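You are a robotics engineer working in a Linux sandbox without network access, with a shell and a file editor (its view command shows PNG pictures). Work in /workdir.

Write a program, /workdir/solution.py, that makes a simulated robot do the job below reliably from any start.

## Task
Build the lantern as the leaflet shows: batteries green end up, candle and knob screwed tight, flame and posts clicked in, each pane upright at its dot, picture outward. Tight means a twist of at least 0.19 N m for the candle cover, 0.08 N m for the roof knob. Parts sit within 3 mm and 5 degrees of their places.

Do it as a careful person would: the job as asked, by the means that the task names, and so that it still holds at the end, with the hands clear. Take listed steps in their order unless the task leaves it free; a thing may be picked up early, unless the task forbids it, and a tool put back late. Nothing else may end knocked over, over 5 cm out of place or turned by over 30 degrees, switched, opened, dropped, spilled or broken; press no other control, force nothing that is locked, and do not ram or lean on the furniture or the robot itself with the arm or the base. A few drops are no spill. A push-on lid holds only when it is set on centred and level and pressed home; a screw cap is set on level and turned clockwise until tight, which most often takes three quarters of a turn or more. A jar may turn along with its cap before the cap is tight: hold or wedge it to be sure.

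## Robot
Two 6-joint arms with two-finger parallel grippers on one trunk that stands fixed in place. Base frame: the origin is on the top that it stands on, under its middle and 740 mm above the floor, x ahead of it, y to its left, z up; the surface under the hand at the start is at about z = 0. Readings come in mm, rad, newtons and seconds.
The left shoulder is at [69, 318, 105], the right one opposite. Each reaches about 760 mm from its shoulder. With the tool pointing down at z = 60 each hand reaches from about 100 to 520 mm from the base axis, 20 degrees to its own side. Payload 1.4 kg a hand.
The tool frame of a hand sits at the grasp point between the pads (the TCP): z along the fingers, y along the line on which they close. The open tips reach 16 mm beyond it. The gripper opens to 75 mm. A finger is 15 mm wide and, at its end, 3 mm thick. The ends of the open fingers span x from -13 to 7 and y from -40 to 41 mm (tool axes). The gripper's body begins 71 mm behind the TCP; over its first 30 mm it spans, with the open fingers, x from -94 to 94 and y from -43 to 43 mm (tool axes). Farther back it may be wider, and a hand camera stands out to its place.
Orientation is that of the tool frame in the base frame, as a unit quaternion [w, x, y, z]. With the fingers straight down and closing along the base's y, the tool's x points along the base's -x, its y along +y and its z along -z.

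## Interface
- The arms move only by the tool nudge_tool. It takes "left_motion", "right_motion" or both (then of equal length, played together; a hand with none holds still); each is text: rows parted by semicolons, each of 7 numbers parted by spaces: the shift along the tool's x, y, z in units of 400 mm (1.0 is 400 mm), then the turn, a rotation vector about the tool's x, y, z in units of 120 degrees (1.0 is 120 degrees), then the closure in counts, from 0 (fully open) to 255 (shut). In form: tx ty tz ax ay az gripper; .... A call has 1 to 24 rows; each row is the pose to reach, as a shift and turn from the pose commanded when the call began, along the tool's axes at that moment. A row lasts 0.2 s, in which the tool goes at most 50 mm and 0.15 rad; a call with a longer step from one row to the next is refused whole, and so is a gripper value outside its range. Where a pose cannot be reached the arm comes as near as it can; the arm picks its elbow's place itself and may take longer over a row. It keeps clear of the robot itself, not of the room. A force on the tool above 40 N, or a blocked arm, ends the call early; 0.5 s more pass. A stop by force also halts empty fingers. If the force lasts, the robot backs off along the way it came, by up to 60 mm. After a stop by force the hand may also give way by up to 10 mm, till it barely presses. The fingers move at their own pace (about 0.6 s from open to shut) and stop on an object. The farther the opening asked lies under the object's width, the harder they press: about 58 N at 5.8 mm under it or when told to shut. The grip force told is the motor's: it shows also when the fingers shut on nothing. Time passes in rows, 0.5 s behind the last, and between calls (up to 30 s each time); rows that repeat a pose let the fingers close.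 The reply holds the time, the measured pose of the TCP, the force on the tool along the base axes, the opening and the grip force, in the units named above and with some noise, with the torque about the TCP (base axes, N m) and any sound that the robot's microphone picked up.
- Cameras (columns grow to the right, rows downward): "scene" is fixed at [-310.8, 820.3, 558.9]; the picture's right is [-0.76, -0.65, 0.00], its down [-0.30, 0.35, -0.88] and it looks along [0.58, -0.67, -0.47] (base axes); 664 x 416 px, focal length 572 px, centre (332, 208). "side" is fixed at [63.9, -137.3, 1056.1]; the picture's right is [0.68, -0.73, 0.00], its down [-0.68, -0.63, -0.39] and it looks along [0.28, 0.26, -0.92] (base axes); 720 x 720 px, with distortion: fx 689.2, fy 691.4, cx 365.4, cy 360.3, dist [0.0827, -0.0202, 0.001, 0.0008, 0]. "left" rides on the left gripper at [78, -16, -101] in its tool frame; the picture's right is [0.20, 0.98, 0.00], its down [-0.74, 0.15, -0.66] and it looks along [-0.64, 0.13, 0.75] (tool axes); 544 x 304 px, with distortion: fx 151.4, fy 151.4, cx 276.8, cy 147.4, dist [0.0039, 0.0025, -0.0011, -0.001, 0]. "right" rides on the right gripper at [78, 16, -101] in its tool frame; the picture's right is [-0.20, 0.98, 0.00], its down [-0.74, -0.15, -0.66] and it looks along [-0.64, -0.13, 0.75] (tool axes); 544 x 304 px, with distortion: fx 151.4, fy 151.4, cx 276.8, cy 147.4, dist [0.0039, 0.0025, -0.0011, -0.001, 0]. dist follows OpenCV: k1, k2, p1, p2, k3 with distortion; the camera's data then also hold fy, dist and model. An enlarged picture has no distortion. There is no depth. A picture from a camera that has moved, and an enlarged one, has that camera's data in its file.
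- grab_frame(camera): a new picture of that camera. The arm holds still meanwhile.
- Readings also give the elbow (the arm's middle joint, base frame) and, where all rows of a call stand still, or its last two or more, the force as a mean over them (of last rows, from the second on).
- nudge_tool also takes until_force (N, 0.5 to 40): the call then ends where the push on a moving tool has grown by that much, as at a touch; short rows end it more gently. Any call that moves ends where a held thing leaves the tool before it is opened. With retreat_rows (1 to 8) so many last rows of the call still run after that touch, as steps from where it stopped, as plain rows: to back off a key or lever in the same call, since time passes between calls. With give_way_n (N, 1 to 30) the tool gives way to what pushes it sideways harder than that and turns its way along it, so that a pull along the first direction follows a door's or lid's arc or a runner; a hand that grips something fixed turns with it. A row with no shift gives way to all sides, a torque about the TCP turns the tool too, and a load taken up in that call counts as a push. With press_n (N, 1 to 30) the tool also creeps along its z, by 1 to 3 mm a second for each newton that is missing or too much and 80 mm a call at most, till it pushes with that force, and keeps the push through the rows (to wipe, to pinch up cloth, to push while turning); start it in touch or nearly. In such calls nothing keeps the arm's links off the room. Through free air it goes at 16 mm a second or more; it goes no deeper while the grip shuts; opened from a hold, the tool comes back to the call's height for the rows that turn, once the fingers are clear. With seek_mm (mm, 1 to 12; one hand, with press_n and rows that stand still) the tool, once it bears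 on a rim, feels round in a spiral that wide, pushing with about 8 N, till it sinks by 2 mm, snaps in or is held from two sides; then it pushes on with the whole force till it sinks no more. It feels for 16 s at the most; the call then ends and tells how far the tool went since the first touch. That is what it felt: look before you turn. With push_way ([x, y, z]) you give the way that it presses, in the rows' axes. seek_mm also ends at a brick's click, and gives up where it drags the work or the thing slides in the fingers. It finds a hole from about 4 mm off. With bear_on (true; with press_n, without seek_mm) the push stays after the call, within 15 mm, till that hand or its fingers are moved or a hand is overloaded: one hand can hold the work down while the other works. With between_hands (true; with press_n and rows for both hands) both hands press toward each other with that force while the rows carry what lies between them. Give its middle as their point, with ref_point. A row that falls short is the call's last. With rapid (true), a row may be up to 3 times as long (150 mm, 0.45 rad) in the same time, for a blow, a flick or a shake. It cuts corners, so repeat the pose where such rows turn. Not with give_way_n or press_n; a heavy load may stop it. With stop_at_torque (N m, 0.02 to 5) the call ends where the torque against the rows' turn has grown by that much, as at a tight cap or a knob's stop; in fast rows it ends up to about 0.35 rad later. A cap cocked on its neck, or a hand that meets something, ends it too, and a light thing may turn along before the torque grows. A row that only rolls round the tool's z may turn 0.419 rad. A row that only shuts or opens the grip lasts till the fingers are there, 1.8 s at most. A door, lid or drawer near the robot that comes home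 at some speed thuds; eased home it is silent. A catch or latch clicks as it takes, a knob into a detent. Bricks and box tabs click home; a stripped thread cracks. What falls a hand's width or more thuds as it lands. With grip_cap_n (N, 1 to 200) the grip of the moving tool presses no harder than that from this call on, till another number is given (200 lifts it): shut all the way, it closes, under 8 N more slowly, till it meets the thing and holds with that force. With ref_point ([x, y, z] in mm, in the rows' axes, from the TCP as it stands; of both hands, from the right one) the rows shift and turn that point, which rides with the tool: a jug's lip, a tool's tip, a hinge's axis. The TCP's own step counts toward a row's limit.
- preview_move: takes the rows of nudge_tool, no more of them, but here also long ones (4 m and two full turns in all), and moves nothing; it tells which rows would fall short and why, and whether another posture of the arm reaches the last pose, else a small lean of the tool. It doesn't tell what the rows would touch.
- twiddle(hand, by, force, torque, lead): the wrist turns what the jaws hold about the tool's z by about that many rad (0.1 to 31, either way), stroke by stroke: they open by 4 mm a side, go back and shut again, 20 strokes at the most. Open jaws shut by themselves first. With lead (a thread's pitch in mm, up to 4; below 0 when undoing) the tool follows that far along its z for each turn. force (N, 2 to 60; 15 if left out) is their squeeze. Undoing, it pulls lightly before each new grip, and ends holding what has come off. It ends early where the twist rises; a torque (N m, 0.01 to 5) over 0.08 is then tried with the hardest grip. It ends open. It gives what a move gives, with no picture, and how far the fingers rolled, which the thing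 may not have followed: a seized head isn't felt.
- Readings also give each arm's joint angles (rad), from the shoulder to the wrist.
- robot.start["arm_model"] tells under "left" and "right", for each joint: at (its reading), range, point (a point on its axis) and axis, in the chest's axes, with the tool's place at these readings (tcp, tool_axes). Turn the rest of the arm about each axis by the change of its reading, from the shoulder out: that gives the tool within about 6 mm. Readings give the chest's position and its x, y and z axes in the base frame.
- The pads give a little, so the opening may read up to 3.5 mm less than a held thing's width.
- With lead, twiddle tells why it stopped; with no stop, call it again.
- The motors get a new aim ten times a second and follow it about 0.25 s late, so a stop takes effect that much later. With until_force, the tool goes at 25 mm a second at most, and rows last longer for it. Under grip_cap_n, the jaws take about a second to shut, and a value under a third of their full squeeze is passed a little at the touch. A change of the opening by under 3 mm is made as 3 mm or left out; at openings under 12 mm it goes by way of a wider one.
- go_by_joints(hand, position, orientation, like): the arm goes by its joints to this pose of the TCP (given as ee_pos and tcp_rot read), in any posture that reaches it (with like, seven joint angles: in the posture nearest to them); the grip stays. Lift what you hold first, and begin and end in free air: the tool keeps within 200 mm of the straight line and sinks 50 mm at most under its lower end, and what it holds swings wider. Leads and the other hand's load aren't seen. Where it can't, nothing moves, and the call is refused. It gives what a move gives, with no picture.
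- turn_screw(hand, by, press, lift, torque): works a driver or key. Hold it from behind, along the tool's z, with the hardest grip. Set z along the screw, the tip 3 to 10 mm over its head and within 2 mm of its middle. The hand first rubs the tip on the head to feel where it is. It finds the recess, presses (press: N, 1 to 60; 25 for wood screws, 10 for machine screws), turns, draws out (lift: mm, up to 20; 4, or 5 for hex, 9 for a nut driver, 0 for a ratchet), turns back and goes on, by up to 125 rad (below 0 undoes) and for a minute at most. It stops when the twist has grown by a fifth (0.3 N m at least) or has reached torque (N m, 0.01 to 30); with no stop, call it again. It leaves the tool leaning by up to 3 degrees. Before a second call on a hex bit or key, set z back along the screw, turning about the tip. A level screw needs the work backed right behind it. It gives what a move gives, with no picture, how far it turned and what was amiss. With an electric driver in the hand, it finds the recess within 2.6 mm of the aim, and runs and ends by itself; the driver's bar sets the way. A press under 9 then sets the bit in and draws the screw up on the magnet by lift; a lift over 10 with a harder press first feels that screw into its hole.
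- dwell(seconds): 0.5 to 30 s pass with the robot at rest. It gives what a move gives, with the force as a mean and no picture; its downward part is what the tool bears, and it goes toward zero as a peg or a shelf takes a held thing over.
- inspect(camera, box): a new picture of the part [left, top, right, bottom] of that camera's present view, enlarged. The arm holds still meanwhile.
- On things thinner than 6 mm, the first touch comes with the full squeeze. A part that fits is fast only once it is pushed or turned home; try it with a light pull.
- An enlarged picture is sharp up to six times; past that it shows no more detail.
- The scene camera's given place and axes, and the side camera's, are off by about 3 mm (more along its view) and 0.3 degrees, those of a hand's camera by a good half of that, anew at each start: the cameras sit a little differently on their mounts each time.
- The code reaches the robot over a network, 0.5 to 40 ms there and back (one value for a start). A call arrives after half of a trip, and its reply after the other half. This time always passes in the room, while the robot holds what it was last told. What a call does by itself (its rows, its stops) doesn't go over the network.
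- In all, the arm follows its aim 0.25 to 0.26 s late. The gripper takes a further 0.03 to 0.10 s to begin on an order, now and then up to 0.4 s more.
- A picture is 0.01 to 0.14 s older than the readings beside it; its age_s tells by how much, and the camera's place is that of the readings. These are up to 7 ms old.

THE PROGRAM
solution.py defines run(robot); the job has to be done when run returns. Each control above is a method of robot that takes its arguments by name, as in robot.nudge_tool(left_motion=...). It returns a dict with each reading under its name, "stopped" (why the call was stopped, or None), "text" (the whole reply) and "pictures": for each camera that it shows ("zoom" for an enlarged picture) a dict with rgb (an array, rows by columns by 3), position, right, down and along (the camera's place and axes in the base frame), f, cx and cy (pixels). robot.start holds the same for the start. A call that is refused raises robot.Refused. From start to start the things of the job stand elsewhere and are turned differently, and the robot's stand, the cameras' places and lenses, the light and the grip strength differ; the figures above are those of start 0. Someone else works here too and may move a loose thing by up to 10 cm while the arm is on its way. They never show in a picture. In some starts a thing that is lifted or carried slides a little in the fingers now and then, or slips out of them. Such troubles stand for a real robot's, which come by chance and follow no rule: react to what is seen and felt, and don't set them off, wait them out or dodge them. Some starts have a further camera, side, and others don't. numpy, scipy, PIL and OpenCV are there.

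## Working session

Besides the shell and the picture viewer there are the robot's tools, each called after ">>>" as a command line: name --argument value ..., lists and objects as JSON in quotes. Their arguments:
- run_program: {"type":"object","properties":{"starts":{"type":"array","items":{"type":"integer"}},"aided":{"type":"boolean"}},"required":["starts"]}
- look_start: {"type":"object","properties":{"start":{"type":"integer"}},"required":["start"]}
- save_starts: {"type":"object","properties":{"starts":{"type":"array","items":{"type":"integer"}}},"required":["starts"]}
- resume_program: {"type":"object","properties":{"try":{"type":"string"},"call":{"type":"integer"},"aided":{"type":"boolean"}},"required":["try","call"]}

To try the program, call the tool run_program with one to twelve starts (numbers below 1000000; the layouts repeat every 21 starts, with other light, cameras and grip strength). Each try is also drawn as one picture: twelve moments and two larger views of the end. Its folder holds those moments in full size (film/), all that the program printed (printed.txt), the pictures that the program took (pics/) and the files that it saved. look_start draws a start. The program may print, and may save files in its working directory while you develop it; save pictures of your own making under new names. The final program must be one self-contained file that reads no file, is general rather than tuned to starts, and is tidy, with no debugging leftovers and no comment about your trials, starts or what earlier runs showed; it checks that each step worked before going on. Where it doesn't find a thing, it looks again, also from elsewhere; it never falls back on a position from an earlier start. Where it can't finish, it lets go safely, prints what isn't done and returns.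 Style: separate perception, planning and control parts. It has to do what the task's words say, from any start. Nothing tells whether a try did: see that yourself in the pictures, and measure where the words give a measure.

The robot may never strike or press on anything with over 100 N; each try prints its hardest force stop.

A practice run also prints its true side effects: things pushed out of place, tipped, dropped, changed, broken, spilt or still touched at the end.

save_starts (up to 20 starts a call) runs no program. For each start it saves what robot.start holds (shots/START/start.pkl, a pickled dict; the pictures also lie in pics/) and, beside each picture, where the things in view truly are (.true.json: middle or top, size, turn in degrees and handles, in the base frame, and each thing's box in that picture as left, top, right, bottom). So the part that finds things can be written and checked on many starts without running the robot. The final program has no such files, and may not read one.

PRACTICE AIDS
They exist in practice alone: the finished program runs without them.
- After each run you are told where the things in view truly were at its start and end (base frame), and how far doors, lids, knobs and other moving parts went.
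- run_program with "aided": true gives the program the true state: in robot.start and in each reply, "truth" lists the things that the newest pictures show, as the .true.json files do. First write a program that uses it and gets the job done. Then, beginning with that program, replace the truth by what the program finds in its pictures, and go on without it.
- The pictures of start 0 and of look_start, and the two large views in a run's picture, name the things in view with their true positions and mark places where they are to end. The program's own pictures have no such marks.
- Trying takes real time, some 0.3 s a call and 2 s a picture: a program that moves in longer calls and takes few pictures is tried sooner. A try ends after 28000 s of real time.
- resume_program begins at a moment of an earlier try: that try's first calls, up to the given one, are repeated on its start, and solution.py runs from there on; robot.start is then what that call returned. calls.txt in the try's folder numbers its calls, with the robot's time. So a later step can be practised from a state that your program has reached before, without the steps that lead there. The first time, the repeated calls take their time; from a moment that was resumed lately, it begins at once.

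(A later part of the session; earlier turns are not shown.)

```bash
cd /workdir && cat src/j_control.py src/k_skills.py
```

```text
# ============================================================================
# Control: moving the arms
# ============================================================================

class Trouble(Exception):
    """A step did not go as it should."""

    mended = False


class Lost(Trouble):
    """A thing is not where it was believed to be."""

    def __init__(self, thing):
        super().__init__(f"lost sight of the {thing.kind.name}")
        self.thing = thing


class Dropped(Lost):
    """A thing has slipped out of the fingers."""


def quaternion_of(T):
    x, y, z, w = Rotation.from_matrix(T[:3, :3]).as_quat()
    return [w, x, y, z]


class Arms:
    """Sends motions, given in true poses and postures, and keeps the belief's readings up to date."""

    def __init__(self, robot, belief):
        self.robot, self.belief = robot, belief
        self.reply, self.clicks = robot.start, 0
        self.aim = {hand: belief.q[hand].copy() for hand in HANDS}
        self.sag = {hand: np.zeros(6) for hand in HANDS}
        self.closure = {hand: 0 for hand in HANDS}
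        self.adrift = {hand: True for hand in HANDS}

    def _take(self, reply, approach=None):
        self.reply = reply
        self.belief.read(reply, approach)
        self.clicks += any(sound in reply["text"].partition("heard")[2] for sound in ("snap", "click"))
        return reply

    def play(self, hand, aims, closure=None, **options):
        """Plays rows of read postures. Tells why it stopped early, or None."""
        closures = np.broadcast_to(self.closure[hand] if closure is None else closure, len(aims))
        for at in range(0, len(aims), 24):
            chunk = np.array(aims[at:at + 24])
            back = inverse(tool_pose(arm_foot(hand), self.aim[hand]))
            rows = ["%.6f %.6f %.6f %.6f %.6f %.6f %d" % (*twist_of(back @ T) / np.repeat([400, 120 * DEG], 3), c)
                    for T, c in zip(link_frames(arm_foot(hand), chunk)[-1], closures[at:at + 24])]
            reply = self.robot.nudge_tool(**{hand + "_motion": "; ".join(rows)}, **options)
            trail = np.vstack([self.belief.q[hand], chunk])
            apart = np.abs(trail - chunk[-1]) > 0.012
            last = len(trail) - 1 - np.argmax(apart[::-1], axis=0)
            came = np.where(apart.any(0), trail[last, np.arange(6)], self.belief.q[hand])
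            self._take(reply, None if reply["stopped"] else {hand: came})
            self.closure[hand], self.aim[hand] = int(closures[at:at + 24][-1]), chunk[-1]
            stopped = reply["stopped"] or ("out of reach" if "out of reach" in reply["text"] else None)
            if stopped:
                self.aim[hand], self.adrift[hand] = self.belief.q[hand].copy(), True
            self.feel_loads()
            if stopped:
                return stopped
        return None

    def feel_loads(self):
        """Makes sure that the fingers still stand on what they are believed to hold."""
        for hand in HANDS:
            held = self.belief.held(hand)
            if held and self.closure[hand] == 255 and self.belief.opening[hand] < max(held.kind.width - 7, 0.25):
                raise Dropped(held)

    def anchor(self, hand):
        """Makes the commanded pose known again, in free air, after the robot has changed it by itself."""
        if self.adrift[hand]:
            q = np.clip(self.belief.q[hand], JOINT_LOW + 0.02, JOINT_HIGH - 0.02)
            T = tool_pose(arm_foot(hand), q)
            try:
                self._take(self.robot.go_by_joints(hand=hand, position=T[:3, 3].tolist(), orientation=quaternion_of(T)))
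            except self.robot.Refused:
                pass
            self.aim[hand], self.adrift[hand] = q, False

    def paced(self, hand, path, pace=1.0):
        """Rows along straight joins of read postures, easing in and out and slowing at corners."""
        rows = []
        for a, b in zip(path, path[1:]):
            tools = link_frames(arm_foot(hand), np.linspace(a, b, 9))[-1]
            need = max(max(d / 44, turn / 0.135) for d, turn in (gap_between(A, B) for A, B in zip(tools, tools[1:]))) * 8
            need = max(need, np.abs(b - a).max() / 0.17) / pace
            speeds = np.ones(1) if need < 0.5 else np.concatenate([[0.55], np.ones(max(math.ceil(need - 0.95), 0)), [0.4]])
            rows += [a + share * (b - a) for share in np.cumsum(speeds) / speeds.sum()]
        return rows

    def follow(self, hand, path, closure=None, pace=1.0):
        """Goes from where the arm is through these true postures."""
        aims = [self.aim[hand]] + [self.belief.reading_for(hand, q) + self.sag[hand] for q in path]
        stopped = self.play(hand, self.paced(hand, aims, pace), closure)
        if stopped:
            raise Trouble(f"the {hand} arm was stopped on its way: {stopped}")

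    def go(self, hand, goal, opening=None, margin=26.0, room=None):
        """Goes round all obstacles to a true posture."""
        belief = self.belief
        if opening is None and travel(belief.posture(hand), goal) < 1:
            return
        widest = max(belief.opening[hand], opening or 0)
        for share in (1.0, 0.6, 0.3):
            path = route(room or Room(belief, hand, widest), belief.posture(hand), goal, margin * share)
            if path is not None:
                self.anchor(hand)
                return self.follow(hand, path[1:], None if opening is None else closure_for(opening), 0.5 + share / 2)
        raise Trouble(f"no free way for the {hand} arm")

    def aims_for(self, hand, tools):
        Q = postures(self.belief.foot(hand), np.array(tools))
        if np.isnan(Q).any():
            raise Trouble(f"out of the {hand} arm's reach")
        return np.array([self.belief.reading_for(hand, q) for q in Q]) + self.sag[hand]

    def line(self, hand, goal, step=14.0, closure=None):
        """Moves the tool straight to a true pose, by so many mm a row."""
        self.anchor(hand)
        here = self.belief.frame(hand)
        distance, angle = gap_between(here, goal)
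        count = max(1, math.ceil(max(distance / step, angle / 0.1)))
        shares = np.arange(1, count + 1) / count
        aims = self.aims_for(hand, [blend(here, goal, share) for share in shares])
        lead = self.aim[hand] - self.belief.q[hand] - self.sag[hand]
        return self.play(hand, aims + lead * (1 - shares[:, None]), closure)

    def hover(self, hand, goal, step=14.0):
        """Moves straight through free air, and learns how far the arm stays behind its command there."""
        stopped = self.line(hand, goal, step)
        if stopped:
            raise Trouble(f"the {hand} hand was stopped: {stopped}")
        lag = self.aim[hand] - self.belief.q[hand] - self.sag[hand]
        self.sag[hand] = np.clip(self.sag[hand] + lag - 0.8 * np.clip(lag, -0.007, 0.007), -0.04, 0.04)

    def bend(self, hand, posture, point, newtons, twist=0.0):
        """How far the command has to lead the soft joints to push down at a point, and to twist clockwise about it."""
        screws, force = joint_screws(self.belief.foot(hand), posture)[0], -newtons * UP
        return screws.T @ np.concatenate([force, np.cross(point, force) - 1000 * twist * UP]) / 1000 / JOINT_STIFFNESS

    def press(self, hand, point, newtons, twist=0.0):
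        """Pushes down at a point, and twists about it, from where the arm is."""
        self.anchor(hand)
        rest = self.belief.q[hand] + self.sag[hand]
        lead = self.bend(hand, self.belief.posture(hand), point, newtons, twist)
        return self.play(hand, self.paced(hand, [self.aim[hand], rest + lead], 0.25) + [rest + lead])

    def relax(self, hand):
        """Takes the command back to where the arm is."""
        self.anchor(hand)
        self.play(hand, self.paced(hand, [self.aim[hand], self.belief.q[hand] + self.sag[hand]], 0.6))

    def set_opening(self, hand, opening, **options):
        self.play(hand, [self.aim[hand]], closure_for(opening), **options)

    def wait(self, seconds):
        return self._take(self.robot.dwell(seconds=seconds))


def closure_for(opening):
    return int(round(255 * (1 - np.clip(opening / FULL_OPENING, 0, 1))))


# ============================================================================
# Control: handling parts
# ============================================================================

def squeezed(T, tool, grip):
    """Where a thing at T ends when the fingers of this tool close on it."""
    across = tool[:3, 1]
    T = about(tool[:3, 3], turn_onto(T[:3, :3] @ grip[:3, 1], across)) @ T
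    return shift(*across * ((tool[:3, 3] - apply(T, grip[:3, 3])) @ across)) @ T


class Worker:
    """Takes, carries and seats parts, looking before and after each move."""

    def __init__(self, belief, eyes, arms):
        self.belief, self.eyes, self.arms = belief, eyes, arms
        self.clicks_before = 0

    # ---- looking

    def outline(self, thing):
        return apply(self.belief.frame(thing), thing.kind.corners)

    def check(self, cameras, thing):
        """Looks at a thing, which has to be about where it is believed to be."""
        if self.eyes.look(cameras, [thing], self.outline(thing)).get(thing, 0) < Eyes.ENOUGH:
            raise Lost(thing)

    def watch(self, hand, point, things, postures_to_come):
        """Brings the other hand's camera to look at a point from the side."""
        belief, mate = self.belief, OTHER[hand]
        own = unit((self.eyes.eye(hand)[:3, 3] - point)[:2])

        def wish(offsets):
            distance = np.linalg.norm(offsets, axis=1)
            return ((distance - 200) / 110) ** 2 + ((offsets[:, 2] / distance - 0.45) / 0.3) ** 2 + 1.5 * (unit(offsets[:, :2]) @ own) ** 2

        room = Room(belief, mate, other=np.vstack([belief.posture(hand), postures_to_come]))
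        goal = viewpoint(self.eyes, mate, [point], wish, room, belief.balls(hand), things, 32.0)
        if goal is not None:
            self.arms.go(mate, goal)

    def study_joint(self, cameras, thing, seat):
        """Looks at a part together with what it goes into."""
        mouth = seat.place(self.belief) @ shift(0, 0, seat.mouths[0] + thing.kind.low[2])
        points = np.vstack([self.outline(thing), apply(mouth, ring(max(thing.kind.radius, 45), 0))])
        return self.eyes.look(cameras, [thing] + seat.marks, points, 10)

    def confirm(self, cameras, thing, seat, shares=()):
        """Studies a joint, and makes sure that both of its sides have been seen."""
        shares = dict(shares)
        for some in (cameras, ["scene", "side"]):
            for seen, share in self.study_joint(some, thing, seat).items():
                shares[seen] = max(share, shares.get(seen, 0))
            missing = [] if shares.get(thing, 0) >= Eyes.ENOUGH else [thing]
            if seat.marks and max(shares.get(mark, 0) for mark in seat.marks) < Eyes.ENOUGH:
                missing.insert(0, root_of(seat.parent))
            if not missing:
                return
        raise Lost(missing[0])

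    def offset(self, thing, seat):
        """How far a part is from its seat: sideways at its worst corner, and in height."""
        kind = thing.kind
        T = inverse(seat.place(self.belief)) @ self.belief.frame(thing)
        feet = kind.corners[::2] if kind.folds else vec(0, 0, kind.low[2])[None]
        moves = apply(T, feet) - feet
        return float(np.linalg.norm(moves[:, :2], axis=1).max()), float(moves[:, 2].mean())

    def seated(self, seat):
        aside, height = self.offset(seat.occupant, seat)
        return aside < 2 and abs(height) < 1.5 and tilt_of(self.belief.frame(seat.occupant)) < 3.5 * DEG

    def entered(self, seat):
        aside, height = self.offset(seat.occupant, seat)
        return aside < 2.5 and height < seat.mouths[-1] - 1.5 and tilt_of(self.belief.frame(seat.occupant)) < 8 * DEG

    def touched(self, thing, seat, much=1.0):
        """Allows for a part and the lantern having shifted in a contact."""
        if seat.parent is not None:
            self.belief.loosen(root_of(seat.parent), much * spreads(0.7, 0, 0, 0.01))
            if seat.parent.kind in (FRAME, ROOF):
                self.belief.loosen(seat.parent, much * spreads(0.2, 0.4, 0.003, 0.003))
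        if thing.parent in HANDS:
            self.belief.loosen(thing, much * vec(0.4, 0.2, 0.4, 0.01, 0.02, 0.005), self.belief.frame(thing.parent) @ shift(0, 0, 6))

    # ---- taking and letting go

    def reach(self, hand, tool, opening=None):
        """Takes a hand to a pose, with the other one out of the way."""
        goal = postures(self.belief.foot(hand), tool)[0]
        if np.isnan(goal).any():
            raise Trouble(f"out of the {hand} arm's reach")
        if travel(self.belief.posture(OTHER[hand]), REST) > 60:
            self.arms.go(OTHER[hand], REST)
        self.arms.go(hand, goal, opening)

    def grasp(self, thing, hand, grip):
        """Comes down on a thing by sight and shuts the fingers on it."""
        belief, arms, kind = self.belief, self.arms, thing.kind

        def tool(height):
            return shift(0, 0, height) @ belief.frame(thing) @ grip

        hover = float(hover_for(kind, belief.frame(thing), tool(0)))
        self.reach(hand, tool(hover), open_for(kind))
        self.check([hand], thing)
        for height in (hover - 10, 10):
            arms.hover(hand, tool(height))
            self.check([hand], thing)
        arms.line(hand, tool(0), step=5)
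        self.eyes.look([hand], [thing], self.outline(thing))
        self.shut(thing, hand)

    def shut(self, thing, hand):
        self.arms.set_opening(hand, 0)
        if abs(self.belief.opening[hand] - thing.kind.width + 1.5) > 3.5:
            raise Lost(thing)

    def take_hold(self, thing, hand, grip):
        """Takes in that a thing now rides between the fingers."""
        belief = self.belief
        T = squeezed(belief.frame(thing), belief.frame(hand), grip)
        belief.put(thing, T, vec(0.7, 0.15, 0.7, 0.01, 0.03, 0.01), hand, belief.frame(hand) @ shift(0, 0, 6))

    def pick(self, thing, hand, grip):
        self.grasp(thing, hand, grip)
        self.take_hold(thing, hand, grip)
        self.arms.hover(hand, shift(0, 0, 40) @ self.belief.frame(hand), step=8)
        self.belief.jolt(thing, 0.3)
        self.eyes.look([hand], [thing], self.outline(thing))

    def let_go(self, thing, hand):
        """Opens the fingers and lifts them clear of a thing."""
        self.arms.set_opening(hand, release_for(thing.kind))
        tool = self.belief.frame(hand)
        self.arms.hover(hand, shift(0, 0, float(hover_for(thing.kind, self.belief.frame(thing), tool))) @ tool, step=10)

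    def release(self, thing, seat):
        """Leaves a held part in its seat, and looks how it sits there."""
        belief, hand = self.belief, thing.parent
        self.arms.relax(hand)
        held_at = inverse(seat.place(belief)) @ belief.frame(thing)
        belief.put(thing, seat.place(belief) @ shift(0, 0, max(held_at[2, 3], 0)), spreads(0.6, 3, 0.02, 0.015), seat.parent)
        seat.occupant = thing
        self.let_go(thing, hand)
        self.touched(thing, seat)
        self.confirm([hand, OTHER[hand]], thing, seat)

    def withdraw(self, hand):
        """Lifts a hand straight up, with its fingers open if they hold nothing, until it is clear of things."""
        belief, arms = self.belief, self.arms
        if not belief.held(hand) and arms.closure[hand] == 255:
            arms.set_opening(hand, belief.opening[hand] + 14)
        room, tool = Room(belief, hand), belief.frame(hand)
        Q = postures(room.foot, np.array([shift(0, 0, z) @ tool for z in range(0, 160, 10)]))
        Q = Q[:max(np.argmin(np.append(room.slack(Q) > 0.0, False)), 1)]
        gaps = room.clearance(np.nan_to_num(Q), 0.5)
        rise = 10 * np.argmax(np.minimum(gaps, 20))
        if rise:
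            arms.line(hand, shift(0, 0, rise) @ tool, step=8)

    def find_in_hand(self, thing):
        """Looks how a thing has slid in the fingers."""
        for much in (1.0, 2.0):
            self.belief.jolt(thing, much)
            if self.eyes.look([thing.parent], [thing], self.outline(thing), 25).get(thing, 0) >= Eyes.ENOUGH:
                return
        raise Lost(thing)

    def unload(self, hand):
        """Lays what a hand holds on a free spot of the table."""
        belief, thing = self.belief, self.belief.held(hand)
        if thing is None:
            return
        T = belief.frame(thing)
        spots = free_spots(belief, Solid(box_corners((150, 450), (-450, 450), (-9, 9))), thing.kind.radius + 25, [thing], 40)
        places = shift(0, 0, 0.3 - apply(T, thing.kind.points)[:, 2].min()) @ shift(-T[0, 3], -T[1, 3]) @ T
        places = np.array([standing(x, y, 0, yaw) @ places for x, y, _ in spots for yaw in np.arange(6) * math.pi / 3]).reshape(-1, 4, 4)
        cost = rate(Room(belief, hand, ignore=[thing], other=REST), places @ inverse(thing.local), 40, least=-1)
        if not np.isfinite(cost).any():
            raise Trouble(f"no place for the {thing.kind.name}")
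        self.set_down(thing, places[cost.argmin()])

    # ---- seating

    def tool_for(self, thing, seat, height):
        return seat.place(self.belief) @ shift(0, 0, height) @ inverse(thing.local)

    def approach(self, thing, seat):
        """Brings a held part over its seat, turned as suits the arm, with the other hand watching."""
        belief, hand, kind, top = self.belief, thing.parent, thing.kind, seat.mouths[0]
        room = Room(belief, hand, release_for(kind), ignore=[thing], other=REST)
        tools = seat.place(belief) @ likenesses(kind) @ inverse(thing.local)
        cost = rate(room, tools, top + 10, least=-3) + 0.1 * np.abs(np.nan_to_num(postures(room.foot, tools)[:, 5]))
        if not np.isfinite(cost).any():
            raise Trouble(f"the {kind.name} cannot reach its seat in this grip")
        seat.local = seat.local @ likenesses(kind)[cost.argmin()]
        self.reach(hand, self.tool_for(thing, seat, top + 14))
        self.touched(thing, seat, 2)
        shares = self.study_joint([hand], thing, seat)
        if seat.marks:
            lower = postures(room.foot, np.array([self.tool_for(thing, seat, z) for z in (0, top / 2)]))
            self.watch(hand, apply(seat.place(belief), (0, 0, top + kind.low[2])), [thing, seat.parent], lower)
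            self.confirm([OTHER[hand]], thing, seat, shares)

    def enter(self, thing, seat, mouth):
        """Feels a held part into an opening, lifting and aiming anew when it lands on the rim."""
        arms, hand = self.arms, thing.parent
        cameras, shallow = [hand, OTHER[hand]], thing.kind is KNOB
        for attempt in range(10):
            for height in (2.5, 3.5) if attempt and shallow else (6, 3.5):
                arms.hover(hand, self.tool_for(thing, seat, mouth + height), step=8)
                self.touched(thing, seat, 3 * (attempt and shallow))
                self.study_joint(cameras, thing, seat)
                aside, height = self.offset(thing, seat)
                trace("aim", (aside, height - mouth))
                if attempt and shallow and height < mouth - 0.5:
                    return
            for depth in (4, 8):
                arms.line(hand, self.tool_for(thing, seat, mouth - depth), step=1.5)
                self.touched(thing, seat)
                self.study_joint(cameras, thing, seat)
                aside, height = self.offset(thing, seat)
                trace("down", (aside, height - mouth))
                if height < mouth - 2.8 and aside < 2.5 or shallow and height < mouth - 0.8 and aside < 1.5:
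                    return
                if depth == 8 and aside < 0.6 and (seat.clicks or shallow):
                    return
                if aside > 2:
                    break
        raise Trouble(f"the {thing.kind.name} does not go in")

    def lower(self, thing, seat, height):
        """Slides a part that has entered down to this height."""
        while self.offset(thing, seat)[1] > height + 30:
            before = self.offset(thing, seat)[1]
            self.arms.line(thing.parent, self.tool_for(thing, seat, before - 28), step=5)
            self.touched(thing, seat)
            self.study_joint([thing.parent, OTHER[thing.parent]], thing, seat)
            trace("lower", self.offset(thing, seat))
            if self.offset(thing, seat)[1] > before - 8:
                raise Trouble(f"the {thing.kind.name} is stuck")
        self.arms.line(thing.parent, self.tool_for(thing, seat, height), step=4)

    def push_home(self, thing, seat):
        """Pushes a held part down, harder each time, until it has clicked or has come to its floor."""
        arms, hand = self.arms, thing.parent
        for newtons in (12, 20, 27, 33) if seat.clicks else (3, 8, 16):
            stopped = arms.press(hand, apply(self.belief.frame(thing), (0, 0, 0)), newtons)
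            arms.relax(hand)
            self.touched(thing, seat, 2)
            self.study_joint([hand, OTHER[hand]], thing, seat)
            height, clicked = self.offset(thing, seat)[1], arms.clicks > self.clicks_before
            trace("push", newtons, self.offset(thing, seat), clicked)
            if height < 1.5 and (clicked or not seat.clicks) or height < 0.5 and newtons > 30:
                return True
            if stopped:
                break
        return False

    def fasten(self, thing, seat):
        """Pushes or screws home a held part that is in its seat, and lets go of it."""
        seat.fast = False
        try:
            seat.fast = self.screw(thing, seat) if seat.twist else self.push_home(thing, seat)
        finally:
            if thing.parent in HANDS:
                self.release(thing, seat)

    def insert(self, thing, seat):
        """Takes a held part all the way into its seat, and leaves it there."""
        self.approach(thing, seat)
        self.clicks_before = self.arms.clicks
        for mouth in seat.mouths:
            if mouth != seat.mouths[0]:
                self.lower(thing, seat, mouth + 8)
            self.enter(thing, seat, mouth)
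        self.lower(thing, seat, -2)
        self.fasten(thing, seat)

    def refit(self, thing, seat, hand, grip):
        """Takes hold again of a part that is in its seat but not home, and fastens it."""
        belief = self.belief
        T = belief.frame(thing)
        lower = postures(belief.foot(hand), np.array([shift(0, 0, z) @ T @ grip for z in (0, 40)]))
        self.grasp(thing, hand, grip)
        self.take_hold(thing, hand, grip)
        seat.local = seat.local @ turn_z(yaw_of(inverse(seat.place(belief)) @ belief.frame(thing)) * (thing.kind.folds == 0))
        self.clicks_before = self.arms.clicks
        try:
            self.watch(hand, T[:3, 3], [thing, seat.parent], lower)
        finally:
            self.fasten(thing, seat)

    def set_down(self, thing, place):
        """Sets a held part down on the table."""
        seat = Seat(None, place)
        self.approach(thing, seat)
        hand = thing.parent
        self.arms.hover(hand, self.tool_for(thing, seat, 7))
        self.arms.line(hand, self.tool_for(thing, seat, -2.5), step=2)
        self.arms.relax(hand)
        self.belief.put(thing, place, spreads(3, 0.3, 0.01, 0.06))
        self.let_go(thing, hand)
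        self.check([hand], thing)

    # ---- turning

    def arc(self, hand, centre, angle, room):
        """Tool poses round an upright axis, as far toward this angle as the arm has room."""
        steps = np.arange(1, int(abs(angle) / 0.1) + 1) * math.copysign(0.1, angle)
        tools = shift(*centre) @ turns(2, steps) @ shift(*-centre) @ self.belief.frame(hand)
        Q = postures(room.foot, tools)
        able = (room.slack(Q) > 0.05) & (Q[:, 2] > 0.5) & (room.clearance(np.nan_to_num(Q)) > 2)
        return tools[:np.argmin(np.append(able, False))]

    def swing(self, hand, tools, centre, newtons=0.0):
        """Follows tool poses while pushing down at a point."""
        arms = self.arms
        arms.anchor(hand)
        aims = arms.aims_for(hand, tools) + [arms.bend(hand, q, centre, newtons) for q in postures(self.belief.foot(hand), tools)]
        rows = [arms.aim[hand]]
        for aim in aims:
            count = math.ceil(max(gap_between(*link_frames(arm_foot(hand), np.array([rows[-1], aim]))[-1]) / vec(40, 0.135)))
            rows += list(np.linspace(rows[-1], aim, max(count, 1) + 1)[1:])
        return arms.play(hand, rows[1:])

    def regrip(self, thing, seat, room):
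        """Lets go of a part on its thread and takes it again as far back as the arm goes."""
        belief, arms, hand = self.belief, self.arms, thing.parent
        arms.relax(hand)
        self.touched(thing, seat)
        self.study_joint([OTHER[hand], hand], thing, seat)
        grip = inverse(thing.local)
        belief.put(thing, seat.place(belief) @ shift(0, 0, self.offset(thing, seat)[1]), spreads(0.2, 0.4, 0.005), seat.parent)
        arms.set_opening(hand, open_for(thing.kind))
        centre = belief.frame(thing)[:3, 3]
        tools = self.arc(hand, centre, 4.2, room)
        if len(tools):
            self.swing(hand, tools, centre)
        self.study_joint([OTHER[hand], hand], thing, seat)
        T = belief.frame(thing)
        T = T @ turn_z(yaw_of(inverse(T) @ belief.frame(hand) @ inverse(grip)))
        thing.local = inverse(belief.frame(seat.parent)) @ T
        arms.hover(hand, T @ grip)
        self.shut(thing, hand)
        self.take_hold(thing, hand, grip)

    def screw(self, thing, seat):
        """Turns a held part down its thread until it stands still under the seat's twist.

        The hand's push holds the lantern on the table, so the twist stays below what turns the lantern along.
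        """
        belief, hand, base = self.belief, thing.parent, root_of(seat.parent)
        room = Room(belief, hand, open_for(thing.kind), ignore=[thing])
        firm = max(45 * seat.twist - 2, 4.0)
        newtons, turned, height = 4.0, 0.0, self.offset(thing, seat)[1]
        while turned < 30 + 75 / seat.pitch and newtons < firm + 13:
            centre, free = belief.frame(thing)[:3, 3], (height - 1.5) / seat.pitch * 2 * math.pi
            span = 0.25 if newtons >= firm > 4 else 0.5 if free < 3 else min(free / 3, 4.2)
            tools = self.arc(hand, centre, -span - 0.01, room)
            stroke = 0.1 * len(tools)
            turned += stroke + 0.1
            if len(tools) >= 2:
                before, along = inverse(belief.frame(base)) @ belief.frame(thing), 0.3 * stroke * (stroke < 0.8)
                self.swing(hand, tools, centre, newtons)
                felt = self.arms.reply[hand + "_ft_torque"][2]
                belief.put(base, belief.frame(base) @ turn_z(-along), spreads(1.5, 0.1, 0.002, max(along, 0.05)))
                self.touched(thing, seat)
                self.confirm([OTHER[hand], hand], thing, seat)
                gained = stroke + wrap(yaw_of(before) - yaw_of(inverse(belief.frame(base)) @ belief.frame(thing)) - stroke)
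                height = self.offset(thing, seat)[1]
                trace("screw", (stroke, gained, felt, height))
                if gained < 0.3 * stroke:
                    if newtons >= firm and (felt >= seat.twist or newtons > firm + 3):
                        return height < 2
                    newtons = max(newtons + 4, firm)
                elif height < 1.1 or gained < 0.7 * stroke:
                    newtons = max(newtons, firm)
            if stroke < span - 0.1:
                self.regrip(thing, seat, room)
        return False

    def slide(self, base, handles, goal):
        """Slides the lantern over the table to a pose, by one of the handles."""
        belief, arms = self.belief, self.arms
        for _ in range(5):
            distance, angle = gap_between(belief.frame(base), goal)
            if distance < 10 and angle < 0.12:
                return
            hand, handle, grip, path = plan_slide(belief, base, handles, goal)
            if hand is None:
                break
            self.grasp(handle, hand, grip)
            start, tool = belief.frame(base), belief.frame(hand)
            self.swing(hand, path @ inverse(path[0]) @ tool, tool[:3, 3])
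            arms.relax(hand)
            belief.put(base, flattened(belief.frame(hand) @ inverse(tool) @ start), spreads(3, 0.1, 0.002, 0.04))
            self.let_go(handle, hand)
            self.check([hand, "scene"], base)
            trace("slid", gap_between(belief.frame(base), goal))
        raise Trouble("the lantern cannot be slid")
```

```bash
cd /workdir && cat src/l_scout.py src/m_job.py src/d_robot.py
```

```text
# ============================================================================
# Control: taking the cameras round the table
# ============================================================================

class Scout:
    """Moves the hands' cameras until all things have been found."""

    def __init__(self, belief, eyes, arms):
        self.belief, self.eyes, self.arms = belief, eyes, arms
        self.finder = Finder(belief, eyes)
        self.fixed = [camera for camera in eyes.lenses if camera not in HANDS]
        self.visits = []

    def study_fingers(self, hand):
        points = apply(self.belief.frame(hand), box_corners((-20, 7), (-55, 55), (-30, 16)))
        self.eyes.study(self.eyes.close_up(hand, points, 5), self.belief.fingers[hand].values(), jolts=False)

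    def survey(self):
        """Finds the whole kit."""
        belief, arms, finder = self.belief, self.arms, self.finder
        for hand in HANDS:
            arms.anchor(hand)
            arms.follow(hand, [belief.posture(hand) - vec(0, 0.5, 0, 0, 0, 0), REST], closure=0)
        for hand in HANDS:
            for k, posture in enumerate(SURVEY):
                arms.go(hand, posture * vec(SIDE[hand], 1, 1, 1, SIDE[hand], SIDE[hand]), margin=36)
                finder.scan(self.eyes.panorama(hand))
                if k < 3:
                    self.study_fingers(hand)
            arms.go(hand, REST)
        for camera in self.fixed:
            finder.scan(self.eyes.panorama(camera))
        tried = []
        while finder.missing() and len(tried) < 24:
            doubtful = [t for kind in finder.missing() for t in finder.loose(kind) if not finder.sure(t) and tried.count(t) < 3]
            tried.append(doubtful[0] if doubtful else None)
            self.peek(apply(belief.frame(tried[-1]), tried[-1].kind.middle) if doubtful else self.least_seen())
        if finder.missing():
            raise Trouble("not found: " + ", ".join(kind.name for kind in finder.missing()))
        finder.settle()

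    def least_seen(self, centre=None, reach=160.0):
        """The spot that the cameras have seen least of, near a centre or near any known thing."""
        centres = [self.belief.frame(t)[:3, 3] for t in self.finder.loose() if t.kind is not BAR] if centre is None else [centre]
        beyond = np.maximum(cdist(TABLE_SPOTS, centres or [np.zeros(3)]).min(1) - reach, 0)
        best = np.argmin(self.finder.covered + beyond / 120)
        self.finder.covered += 0.5 * (np.linalg.norm(TABLE_SPOTS - TABLE_SPOTS[best], axis=1) < 70)
        return TABLE_SPOTS[best]

    def peek(self, point, reach=0.0):
        """Scans the table round a point, from a side that has not been tried."""
        belief = self.belief
        earlier = unit(np.reshape([eye for spot, eye in self.visits if norm(spot - point) < 80], (-1, 3)) - point)

        def wish(offsets):
            distance, ways = np.linalg.norm(offsets, axis=1), unit(offsets)
            again = np.maximum((ways @ earlier.T).max(1, initial=0) - 0.8, 0)
            return ((distance - 280) / 90) ** 2 + (np.maximum(0.72 - ways[:, 2], 0) / 0.15) ** 2 + 25 * again

        near = "left" if point[1] > 0 else "right"
        for hand in sorted(HANDS, key=lambda h: (belief.held(h) is not None, h != near)):
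            ignore = [t for t in belief.things if root_of(t).lost or norm(apply(belief.frame(t), t.kind.middle) - point) < 30]
            goal = viewpoint(self.eyes, hand, [point], wish, Room(belief, hand, other=REST), ignore=ignore, margin=40)
            if goal is not None:
                self.arms.go(OTHER[hand], REST)
                self.arms.go(hand, goal, margin=36)
                self.visits.append((point, self.eyes.eye(hand)[:3, 3]))
                return self.finder.scan(self.eyes.panorama(hand), reach)

    def recover(self, thing):
        """Finds again a thing on the table that has been moved or has fallen."""
        belief, finder = self.belief, self.finder
        last = belief.frame(thing)[:3, 3] * (1, 1, 0) + 10 * UP
        thing.lost, finder.covered[:], self.visits = True, 0, []
        for attempt in range(16):
            reach = 135 if attempt < 2 else 260 if attempt < 6 else 900
            if not thing.lost:
                self.peek(apply(belief.frame(thing), thing.kind.middle), reach)
            elif attempt in (2, 6):
                for hand in HANDS:
                    self.arms.go(hand, REST)
                for camera in self.fixed:
                    finder.scan(self.eyes.panorama(camera), reach)
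            else:
                self.peek(self.least_seen(last, reach / 2) if attempt else last, reach)
            if not thing.lost and finder.sure(thing):
                return finder.rest(thing)
        raise Trouble(f"the {thing.kind.name} is not to be found")


# ============================================================================
# The job
# ============================================================================

def leaflet_steps(base):
    """The steps in the leaflet's order: name, kind and seat. A seat is made once the earlier ones are filled."""
    for name, x in (("middle", 0), ("second", -1), ("third", 1)):
        yield f"{name} battery", BATTERY, Seat(base, shift(x * CELL_PITCH, 0, CELL_FLOOR), (14,), [base])
    cover = Seat(base, shift(0, 0, BASE_TOP), (51, 14), [base], twist=0.38, pitch=3.0)
    yield "candle cover", COVER, cover
    yield "flame", FLAME, Seat(cover.occupant, shift(0, 0, 55), (7,), [cover.occupant, base], clicks=True)
    marks = [base]
    for k, (x, y) in enumerate(CORNERS):
        seat = Seat(base, shift(x * POST_PITCH, y * POST_PITCH, BASE_TOP), (12,), [base], clicks=True)
        yield f"post {k + 1}", POST, seat
        marks.append(seat.occupant)
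    for k, colour in enumerate(SIDES):
        yield PANES[colour].name, PANES[colour], Seat(base, turn_z(k * math.pi / 2) @ shift(0, -POST_PITCH, BASE_TOP), (110,), marks)
    frame = Seat(base, shift(0, 0, 134), (7,), marks)
    yield "top frame", FRAME, frame
    roof = Seat(frame.occupant, shift(0, 0, 1.5), (6.5,), [frame.occupant, base])
    yield "roof", ROOF, roof
    yield "roof knob", KNOB, Seat(roof.occupant, shift(0, 0, 62.2), (7.5,), [roof.occupant], twist=0.2, pitch=0.95)


class Job:
    """Works through the leaflet, one checked step after the other."""

    def __init__(self, robot):
        self.belief = Belief(robot.start)
        self.eyes, self.arms = Eyes(robot, self.belief), Arms(robot, self.belief)
        self.worker, self.scout = Worker(self.belief, self.eyes, self.arms), Scout(self.belief, self.eyes, self.arms)
        self.base, self.area, self.doing = None, None, "finding the parts"

    def build(self):
        self.prepare()
        for self.doing, kind, seat in leaflet_steps(self.base):
            self.complete(kind, seat)
        self.doing = None

    def prepare(self):
        self.scout.survey()
        finder = self.scout.finder
        self.base = finder.loose(BASE)[0]
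        spots = np.array([self.belief.frame(t)[:3, 3] * (1, 1, 0) for t in self.belief.things if t.kind is not BAR])
        self.area = Solid(np.vstack([spots - 9 * UP, spots + 9 * UP]))
        trace("found", [(t.kind.name, self.belief.frame(t)[:3, 3].round().tolist(), round(finder.merit(t), 1)) for t in finder.loose()])

    def in_hand(self):
        return self.belief.held("left") or self.belief.held("right")

    def complete(self, kind, seat):
        """Keeps at one step until its part sits right."""
        troubles = []
        for _ in range(14):
            try:
                if troubles and not troubles[-1].mended:
                    self.mend(troubles[-1], seat)
                if seat.occupant and seat.fast and self.worker.seated(seat):
                    trace("DONE", self.doing, self.worker.offset(seat.occupant, seat))
                    return self.belief.put(seat.occupant, seat.place(self.belief), spreads(0.25, 0.25, 0.004, 0.004), seat.parent)
                self.advance(kind, seat, len(troubles))
            except Trouble as trouble:
                trace("TROUBLE", self.doing, repr(trouble))
                troubles.append(trouble)
                if len(troubles) > 7:
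                    raise
        raise Trouble(f"the {kind.name} does not come to sit right")

    def advance(self, kind, seat, troubles):
        """Makes the next move toward filling a seat."""
        belief, worker = self.belief, self.worker
        if self.in_hand():
            return worker.insert(self.in_hand(), seat)
        if seat.occupant:
            thing, seat.fast = seat.occupant, False
            cost, hand, grip = plan_regrip(belief, thing)
            trace("again", kind.name, cost, worker.offset(thing, seat))
            if not np.isfinite(cost):
                raise Trouble(f"no grip on the {kind.name}")
            if worker.entered(seat):
                return worker.refit(thing, seat, hand, grip)
            seat.occupant = None
            return worker.pick(thing, hand, grip)
        things = [t for t in belief.things if t.kind is kind and root_of(t) is not self.base]
        (cost, hand, grip), thing = min(((plan_transfer(belief, t, seat), t) for t in things), key=lambda plan: plan[0][0])
        trace("plan", kind.name, round(cost, 2), hand, round(180 - tilt_of(grip) / DEG), grip[:3, 3])
        if cost > 2.5:
            handles = [t for t in belief.family(self.base) if t.kind is POST] or [t for t in belief.family(self.base) if t.kind is COVER]
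            slide = plan_lantern(belief, self.base, thing, seat, self.area) if handles else (np.inf,)
            stop = plan_stopover(belief, thing, seat, self.area) if kind is not POST and kind not in PANES.values() else (np.inf,)
            trace("detour", round(slide[0], 2), round(stop[0], 2))
            if slide[0] < min(cost, stop[0] + 1):
                return worker.slide(self.base, handles, slide[1])
            if stop[0] + 1 < cost:
                worker.pick(thing, *stop[1:3])
                return worker.set_down(thing, stop[3])
        if not np.isfinite(cost):
            raise Trouble(f"no way to bring the {kind.name} to its seat")
        worker.pick(thing, hand, grip)

    def mend(self, trouble, seat):
        """Gets the hands clear after a trouble, and finds again what was lost in it."""
        belief, worker, thing = self.belief, self.worker, getattr(trouble, "thing", None)
        if isinstance(trouble, Dropped) and thing.parent in HANDS:
            belief.put(thing, flattened(belief.frame(thing)), spreads(30, 0.2, 0.01, 1))
        for hand in HANDS:
            worker.withdraw(hand)
        if thing and root_of(thing).parent in HANDS:
            worker.find_in_hand(thing)
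        elif thing and root_of(thing) is self.base and thing is not self.base:
            self.scout.recover(self.base)
        elif thing:
            self.scout.recover(root_of(thing))
        trouble.mended = True

    def leave(self):
        """Puts down whatever is held and takes both hands clear."""
        for hand in HANDS:
            for move in (self.worker.withdraw, self.worker.unload, lambda h: self.arms.go(h, REST)):
                try:
                    move(hand)
                except Trouble:
                    pass


def run(robot):
    job = Job(robot)
    try:
        job.build()
    except (Trouble, robot.Refused) as trouble:
        print(f"Not done: {job.doing} and the steps after it ({trouble}).")
    else:
        print("The lantern is built.")
    job.leave()


# ============================================================================
# Models: the robot
# ============================================================================

HANDS = ("left", "right")
OTHER = {"left": "right", "right": "left"}
SIDE = {"left": 1, "right": -1}
JOINT_LOW = vec(-2.5, -1.54, 0.035, -1.536, -1.536, -2.059)
JOINT_HIGH = vec(2.5, 2.06, 3.05, 1.536, 1.536, 2.059)
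JOINT_STIFFNESS = vec(80, 80, 80, 10, 10, 10)
FULL_OPENING = 75.0
DOWNWARD = pose(np.diag([-1.0, 1.0, -1.0]))
WRIST_TO_TCP = vec(44, 0, 166.3)
# For each joint: the step that leads to it, its axis, its sense and its angle at a reading of zero.
JOINTS = ((shift(), 2, 1, 0), (shift(20, 0, 105), 1, 1, 0), (shift(0, 0, 264), 1, 1, -math.pi / 2),
          (shift(245, 0, 60), 1, 1, -math.pi / 2), (shift(0, 0, -74), 0, -1, 0), (shift(), 2, -1, 0))
FLANGE = DOWNWARD @ shift(*WRIST_TO_TCP)

# The robot's mast and mounting plates, and the wall; and the room that is kept out of until the table has been seen.
FIXTURES = [Solid(np.vstack([ring(56, 0), ring(56, 75)])), Solid(np.vstack([ring(36, 0), ring(36, 900)])),
            Solid(box_corners((10, 112), (200, 400), (0, 4))), Solid(box_corners((10, 112), (-400, -200), (0, 4))),
            Solid(box_corners((705, 900), (-1200, 1200), (0, 900)))]
UNSEEN = [Solid(box_corners((130, 900), (-1200, 1200), (0, 165))),
          Solid(np.vstack([box_corners((515, 900), (-1200, 1200), (0,)), box_corners((650, 900), (-1200, 1200), (300,))]))]


def arm_foot(hand):
    return shift(60, 300 * SIDE[hand], 0)


def joints_of(hand, reading):
    """The six joint angles of a reading, counted alike for both arms and refined by the finer reading of the pose."""
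    j, mirror = reading[hand + "_joint angles"], -SIDE[hand]
    q = vec(mirror * j[0], j[1], j[3], j[4], mirror * (j[5] - math.pi / 2), mirror * j[6])
    T, told = tool_pose(arm_foot(hand), q), Rotation.from_quat(np.roll(reading[hand + "_tcp_rot"], -1)).as_matrix()
    weight = 1 / vec(0.1, 0.1, 0.1, 7e-4, 7e-4, 7e-4)
    J = weight[:, None] * (adjoint(shift(*-T[:3, 3])) @ joint_screws(arm_foot(hand), q)[0])
    miss = weight * np.concatenate([reading[hand + "_ee_pos"] - T[:3, 3], rotvec_of(told @ T[:3, :3].T)])
    return q + np.clip(np.linalg.solve(J.T @ J + np.eye(6) / 6e-4 ** 2, J.T @ miss), -0.002, 0.002)


def link_frames(foot, Q):
    """For a stack of postures: the frames after each joint, and the tool's."""
    frames, T = [], foot
    for k, (step, axis, sense, zero) in enumerate(JOINTS):
        T = T @ step @ turns(axis, sense * Q[:, k] + zero)
        frames.append(T)
    return frames + [T @ FLANGE]


def tool_pose(foot, q):
    return link_frames(foot, q[None])[-1][0]


def postures(foot, tools):
    """The joint angles for a stack of tool poses; NaN where the arm is too short."""
    tools = inverse(foot) @ np.reshape(tools, (-1, 4, 4))
    R = tools[:, :3, :3]
    wrist = tools[:, :3, 3] - R @ WRIST_TO_TCP
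    swing = np.arctan2(wrist[:, 1], wrist[:, 0])
    M = turns(2, -swing)[:, :3, :3] @ R @ DOWNWARD[:3, :3]
    pitch = np.arctan2(M[:, 0, 2], M[:, 2, 2])
    out = np.hypot(wrist[:, 0], wrist[:, 1]) + 74 * np.sin(pitch) - 20
    up = wrist[:, 2] + 74 * np.cos(pitch) - 105
    forearm = math.hypot(245, 60)
    cosine = (out ** 2 + up ** 2 - 264 ** 2 - forearm ** 2) / (2 * 264 * forearm)
    bend = np.arccos(np.where(np.abs(cosine) < 1, cosine, np.nan))
    shoulder = np.arctan2(out, up) - np.arctan2(forearm * np.sin(bend), 264 + forearm * np.cos(bend))
    elbow = bend + math.atan2(60, 245)
    return np.column_stack([swing, shoulder, elbow, pitch + math.pi - shoulder - elbow,
                            np.arcsin(np.clip(M[:, 1, 2], -1, 1)), -np.arctan2(M[:, 1, 0], M[:, 1, 1])])


def joint_screws(foot, q):
    """The twist of each joint in the base frame, as columns; and the weight's torque on each, in N m."""
    frames = np.array(link_frames(foot, q[None]))[:, 0]
    axes = np.array([sense * frames[k, :3, axis] for k, (_, axis, sense, _) in enumerate(JOINTS)])
    screws = np.hstack([np.cross(frames[:6, :3, 3], axes), axes])
    torque = np.zeros(6)
    for last, mass, point in ((2, 1.5, frames[2, :3, 3]), (3, 1.0, frames[3, :3, 3]), (6, 1.0, apply(frames[6], (-40, 0, -100)))):
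        torque[:last] += (screws[:last, 2] + np.cross(axes[:last], point)[:, 2]) * mass * 9.81e-3
    return screws.T, torque


def finger_back(z):
    return np.interp(z, (-55, -47, -37, 16), (-96, -96, -57, -5))


def finger_thickness(z):
    return np.interp(z, (-45, -14, 16), (22, 7.5, 3))


def finger_shape(side, front=7.0, tip=16.0, t0=2.25, t1=7.3, z1=-13.1, t2=21.0, back=-4.6, back2=-50.3, in0=0.0, in2=1.5):
    """One finger, with its inner face at y = 0."""
    s = Shape()
    for levels in ((16, -14), (-14, -37, -45, -55)):
        s.body([(x, side * y, z) for z in levels for x in (7, finger_back(z)) for y in (0, finger_thickness(z))])
    faces = ("finger", "finger")
    for (ta, za), (tb, zb) in (((t0, tip - 1), (t1, z1)), ((t1, z1), (t2, -45))):
        s.line(vec(front, side * ta, za), vec(front, side * tb, zb), [(1, 0, 0), (0, side, 0)], faces, 12)
    s.line(vec(back, side * in0, tip), vec(back2, side * in2, -30), [(0, -side, 0), (-1, 0, 1)], faces, 20)
    return s


FINGER_KINDS = {side: Kind("finger", finger_shape(side), skin=1.0) for side in (-1, 1)}
PALM = [Solid(box_corners((-98, 7), (-41, 41), (-83, -55)))]


def pad_point(bite):
    """The point in the tool's frame that lies this far inside both long edges of the fingers."""
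    return vec(7 - bite, 0, 28 - 2.414 * bite)


def hand_balls(hand, opening):
    """Balls (x, y, z, radius) in the tool's frame that fill the hand; the fingers' come first."""
    balls = []
    for z in (14.3, 9.5, 4, -2, -9, -17, -27, -38, -47):
        r = finger_thickness(z) / 2 + 0.2
        count = int((7 - finger_back(z)) / max(5.5, 1.7 * r)) + 1
        balls += [(x, side * (opening / 2 + r), z, r) for x in np.linspace(7 - r, finger_back(z) + r, count) for side in (-1, 1)]
    balls += [(x, y, -68, 16) for x in (-84, -59, -33, -7) for y in (-27, 0, 27)]
    balls += [(-84, 0, -94, 17), (87, -18 * SIDE[hand], -111, 20), (55, -12 * SIDE[hand], -116, 14), (20, -6 * SIDE[hand], -120, 14)]
    balls += [(-44, 0, z, 33) for z in (-105, -138, -170)]
    return np.array(balls)


# Balls that fill the links, by the frame that carries them.
LINK_BALLS = {
    0: np.array([(0, 0, 14, 40), (0, 0, 48, 39), (17, 0, 102, 51)], float),
    1: np.array([(0, 0, z, 46) for z in (55, 105, 155, 210)] + [(0, 0, 264, 54)], float),
    2: np.array([(-25, 0, 30, 44), (25, 0, 45, 46)] + [(x, 0, 60, 43) for x in (70, 115, 160, 205, 245)], float),
    3: np.array([(35, 0, -28, 38), (45, 0, -74, 38), (75, 0, -74, 38)], float),
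}
COARSE_BALLS = 7 + sum(len(balls) for balls in LINK_BALLS.values())


def arm_balls(foot, Q, tool_balls):
    """For a stack of postures: the balls' centres, and their radii. The links' balls come last."""
    frames = link_frames(foot, Q)
    groups = [(frames[6], tool_balls)] + [(frames[k], LINK_BALLS[k]) for k in (3, 2, 1, 0)]
    centres = [balls[:, :3] @ T[:, :3, :3].transpose(0, 2, 1) + T[:, None, :3, 3] for T, balls in groups]
    return np.concatenate(centres, axis=1), np.concatenate([balls[:, 3] for _, balls in groups])
```

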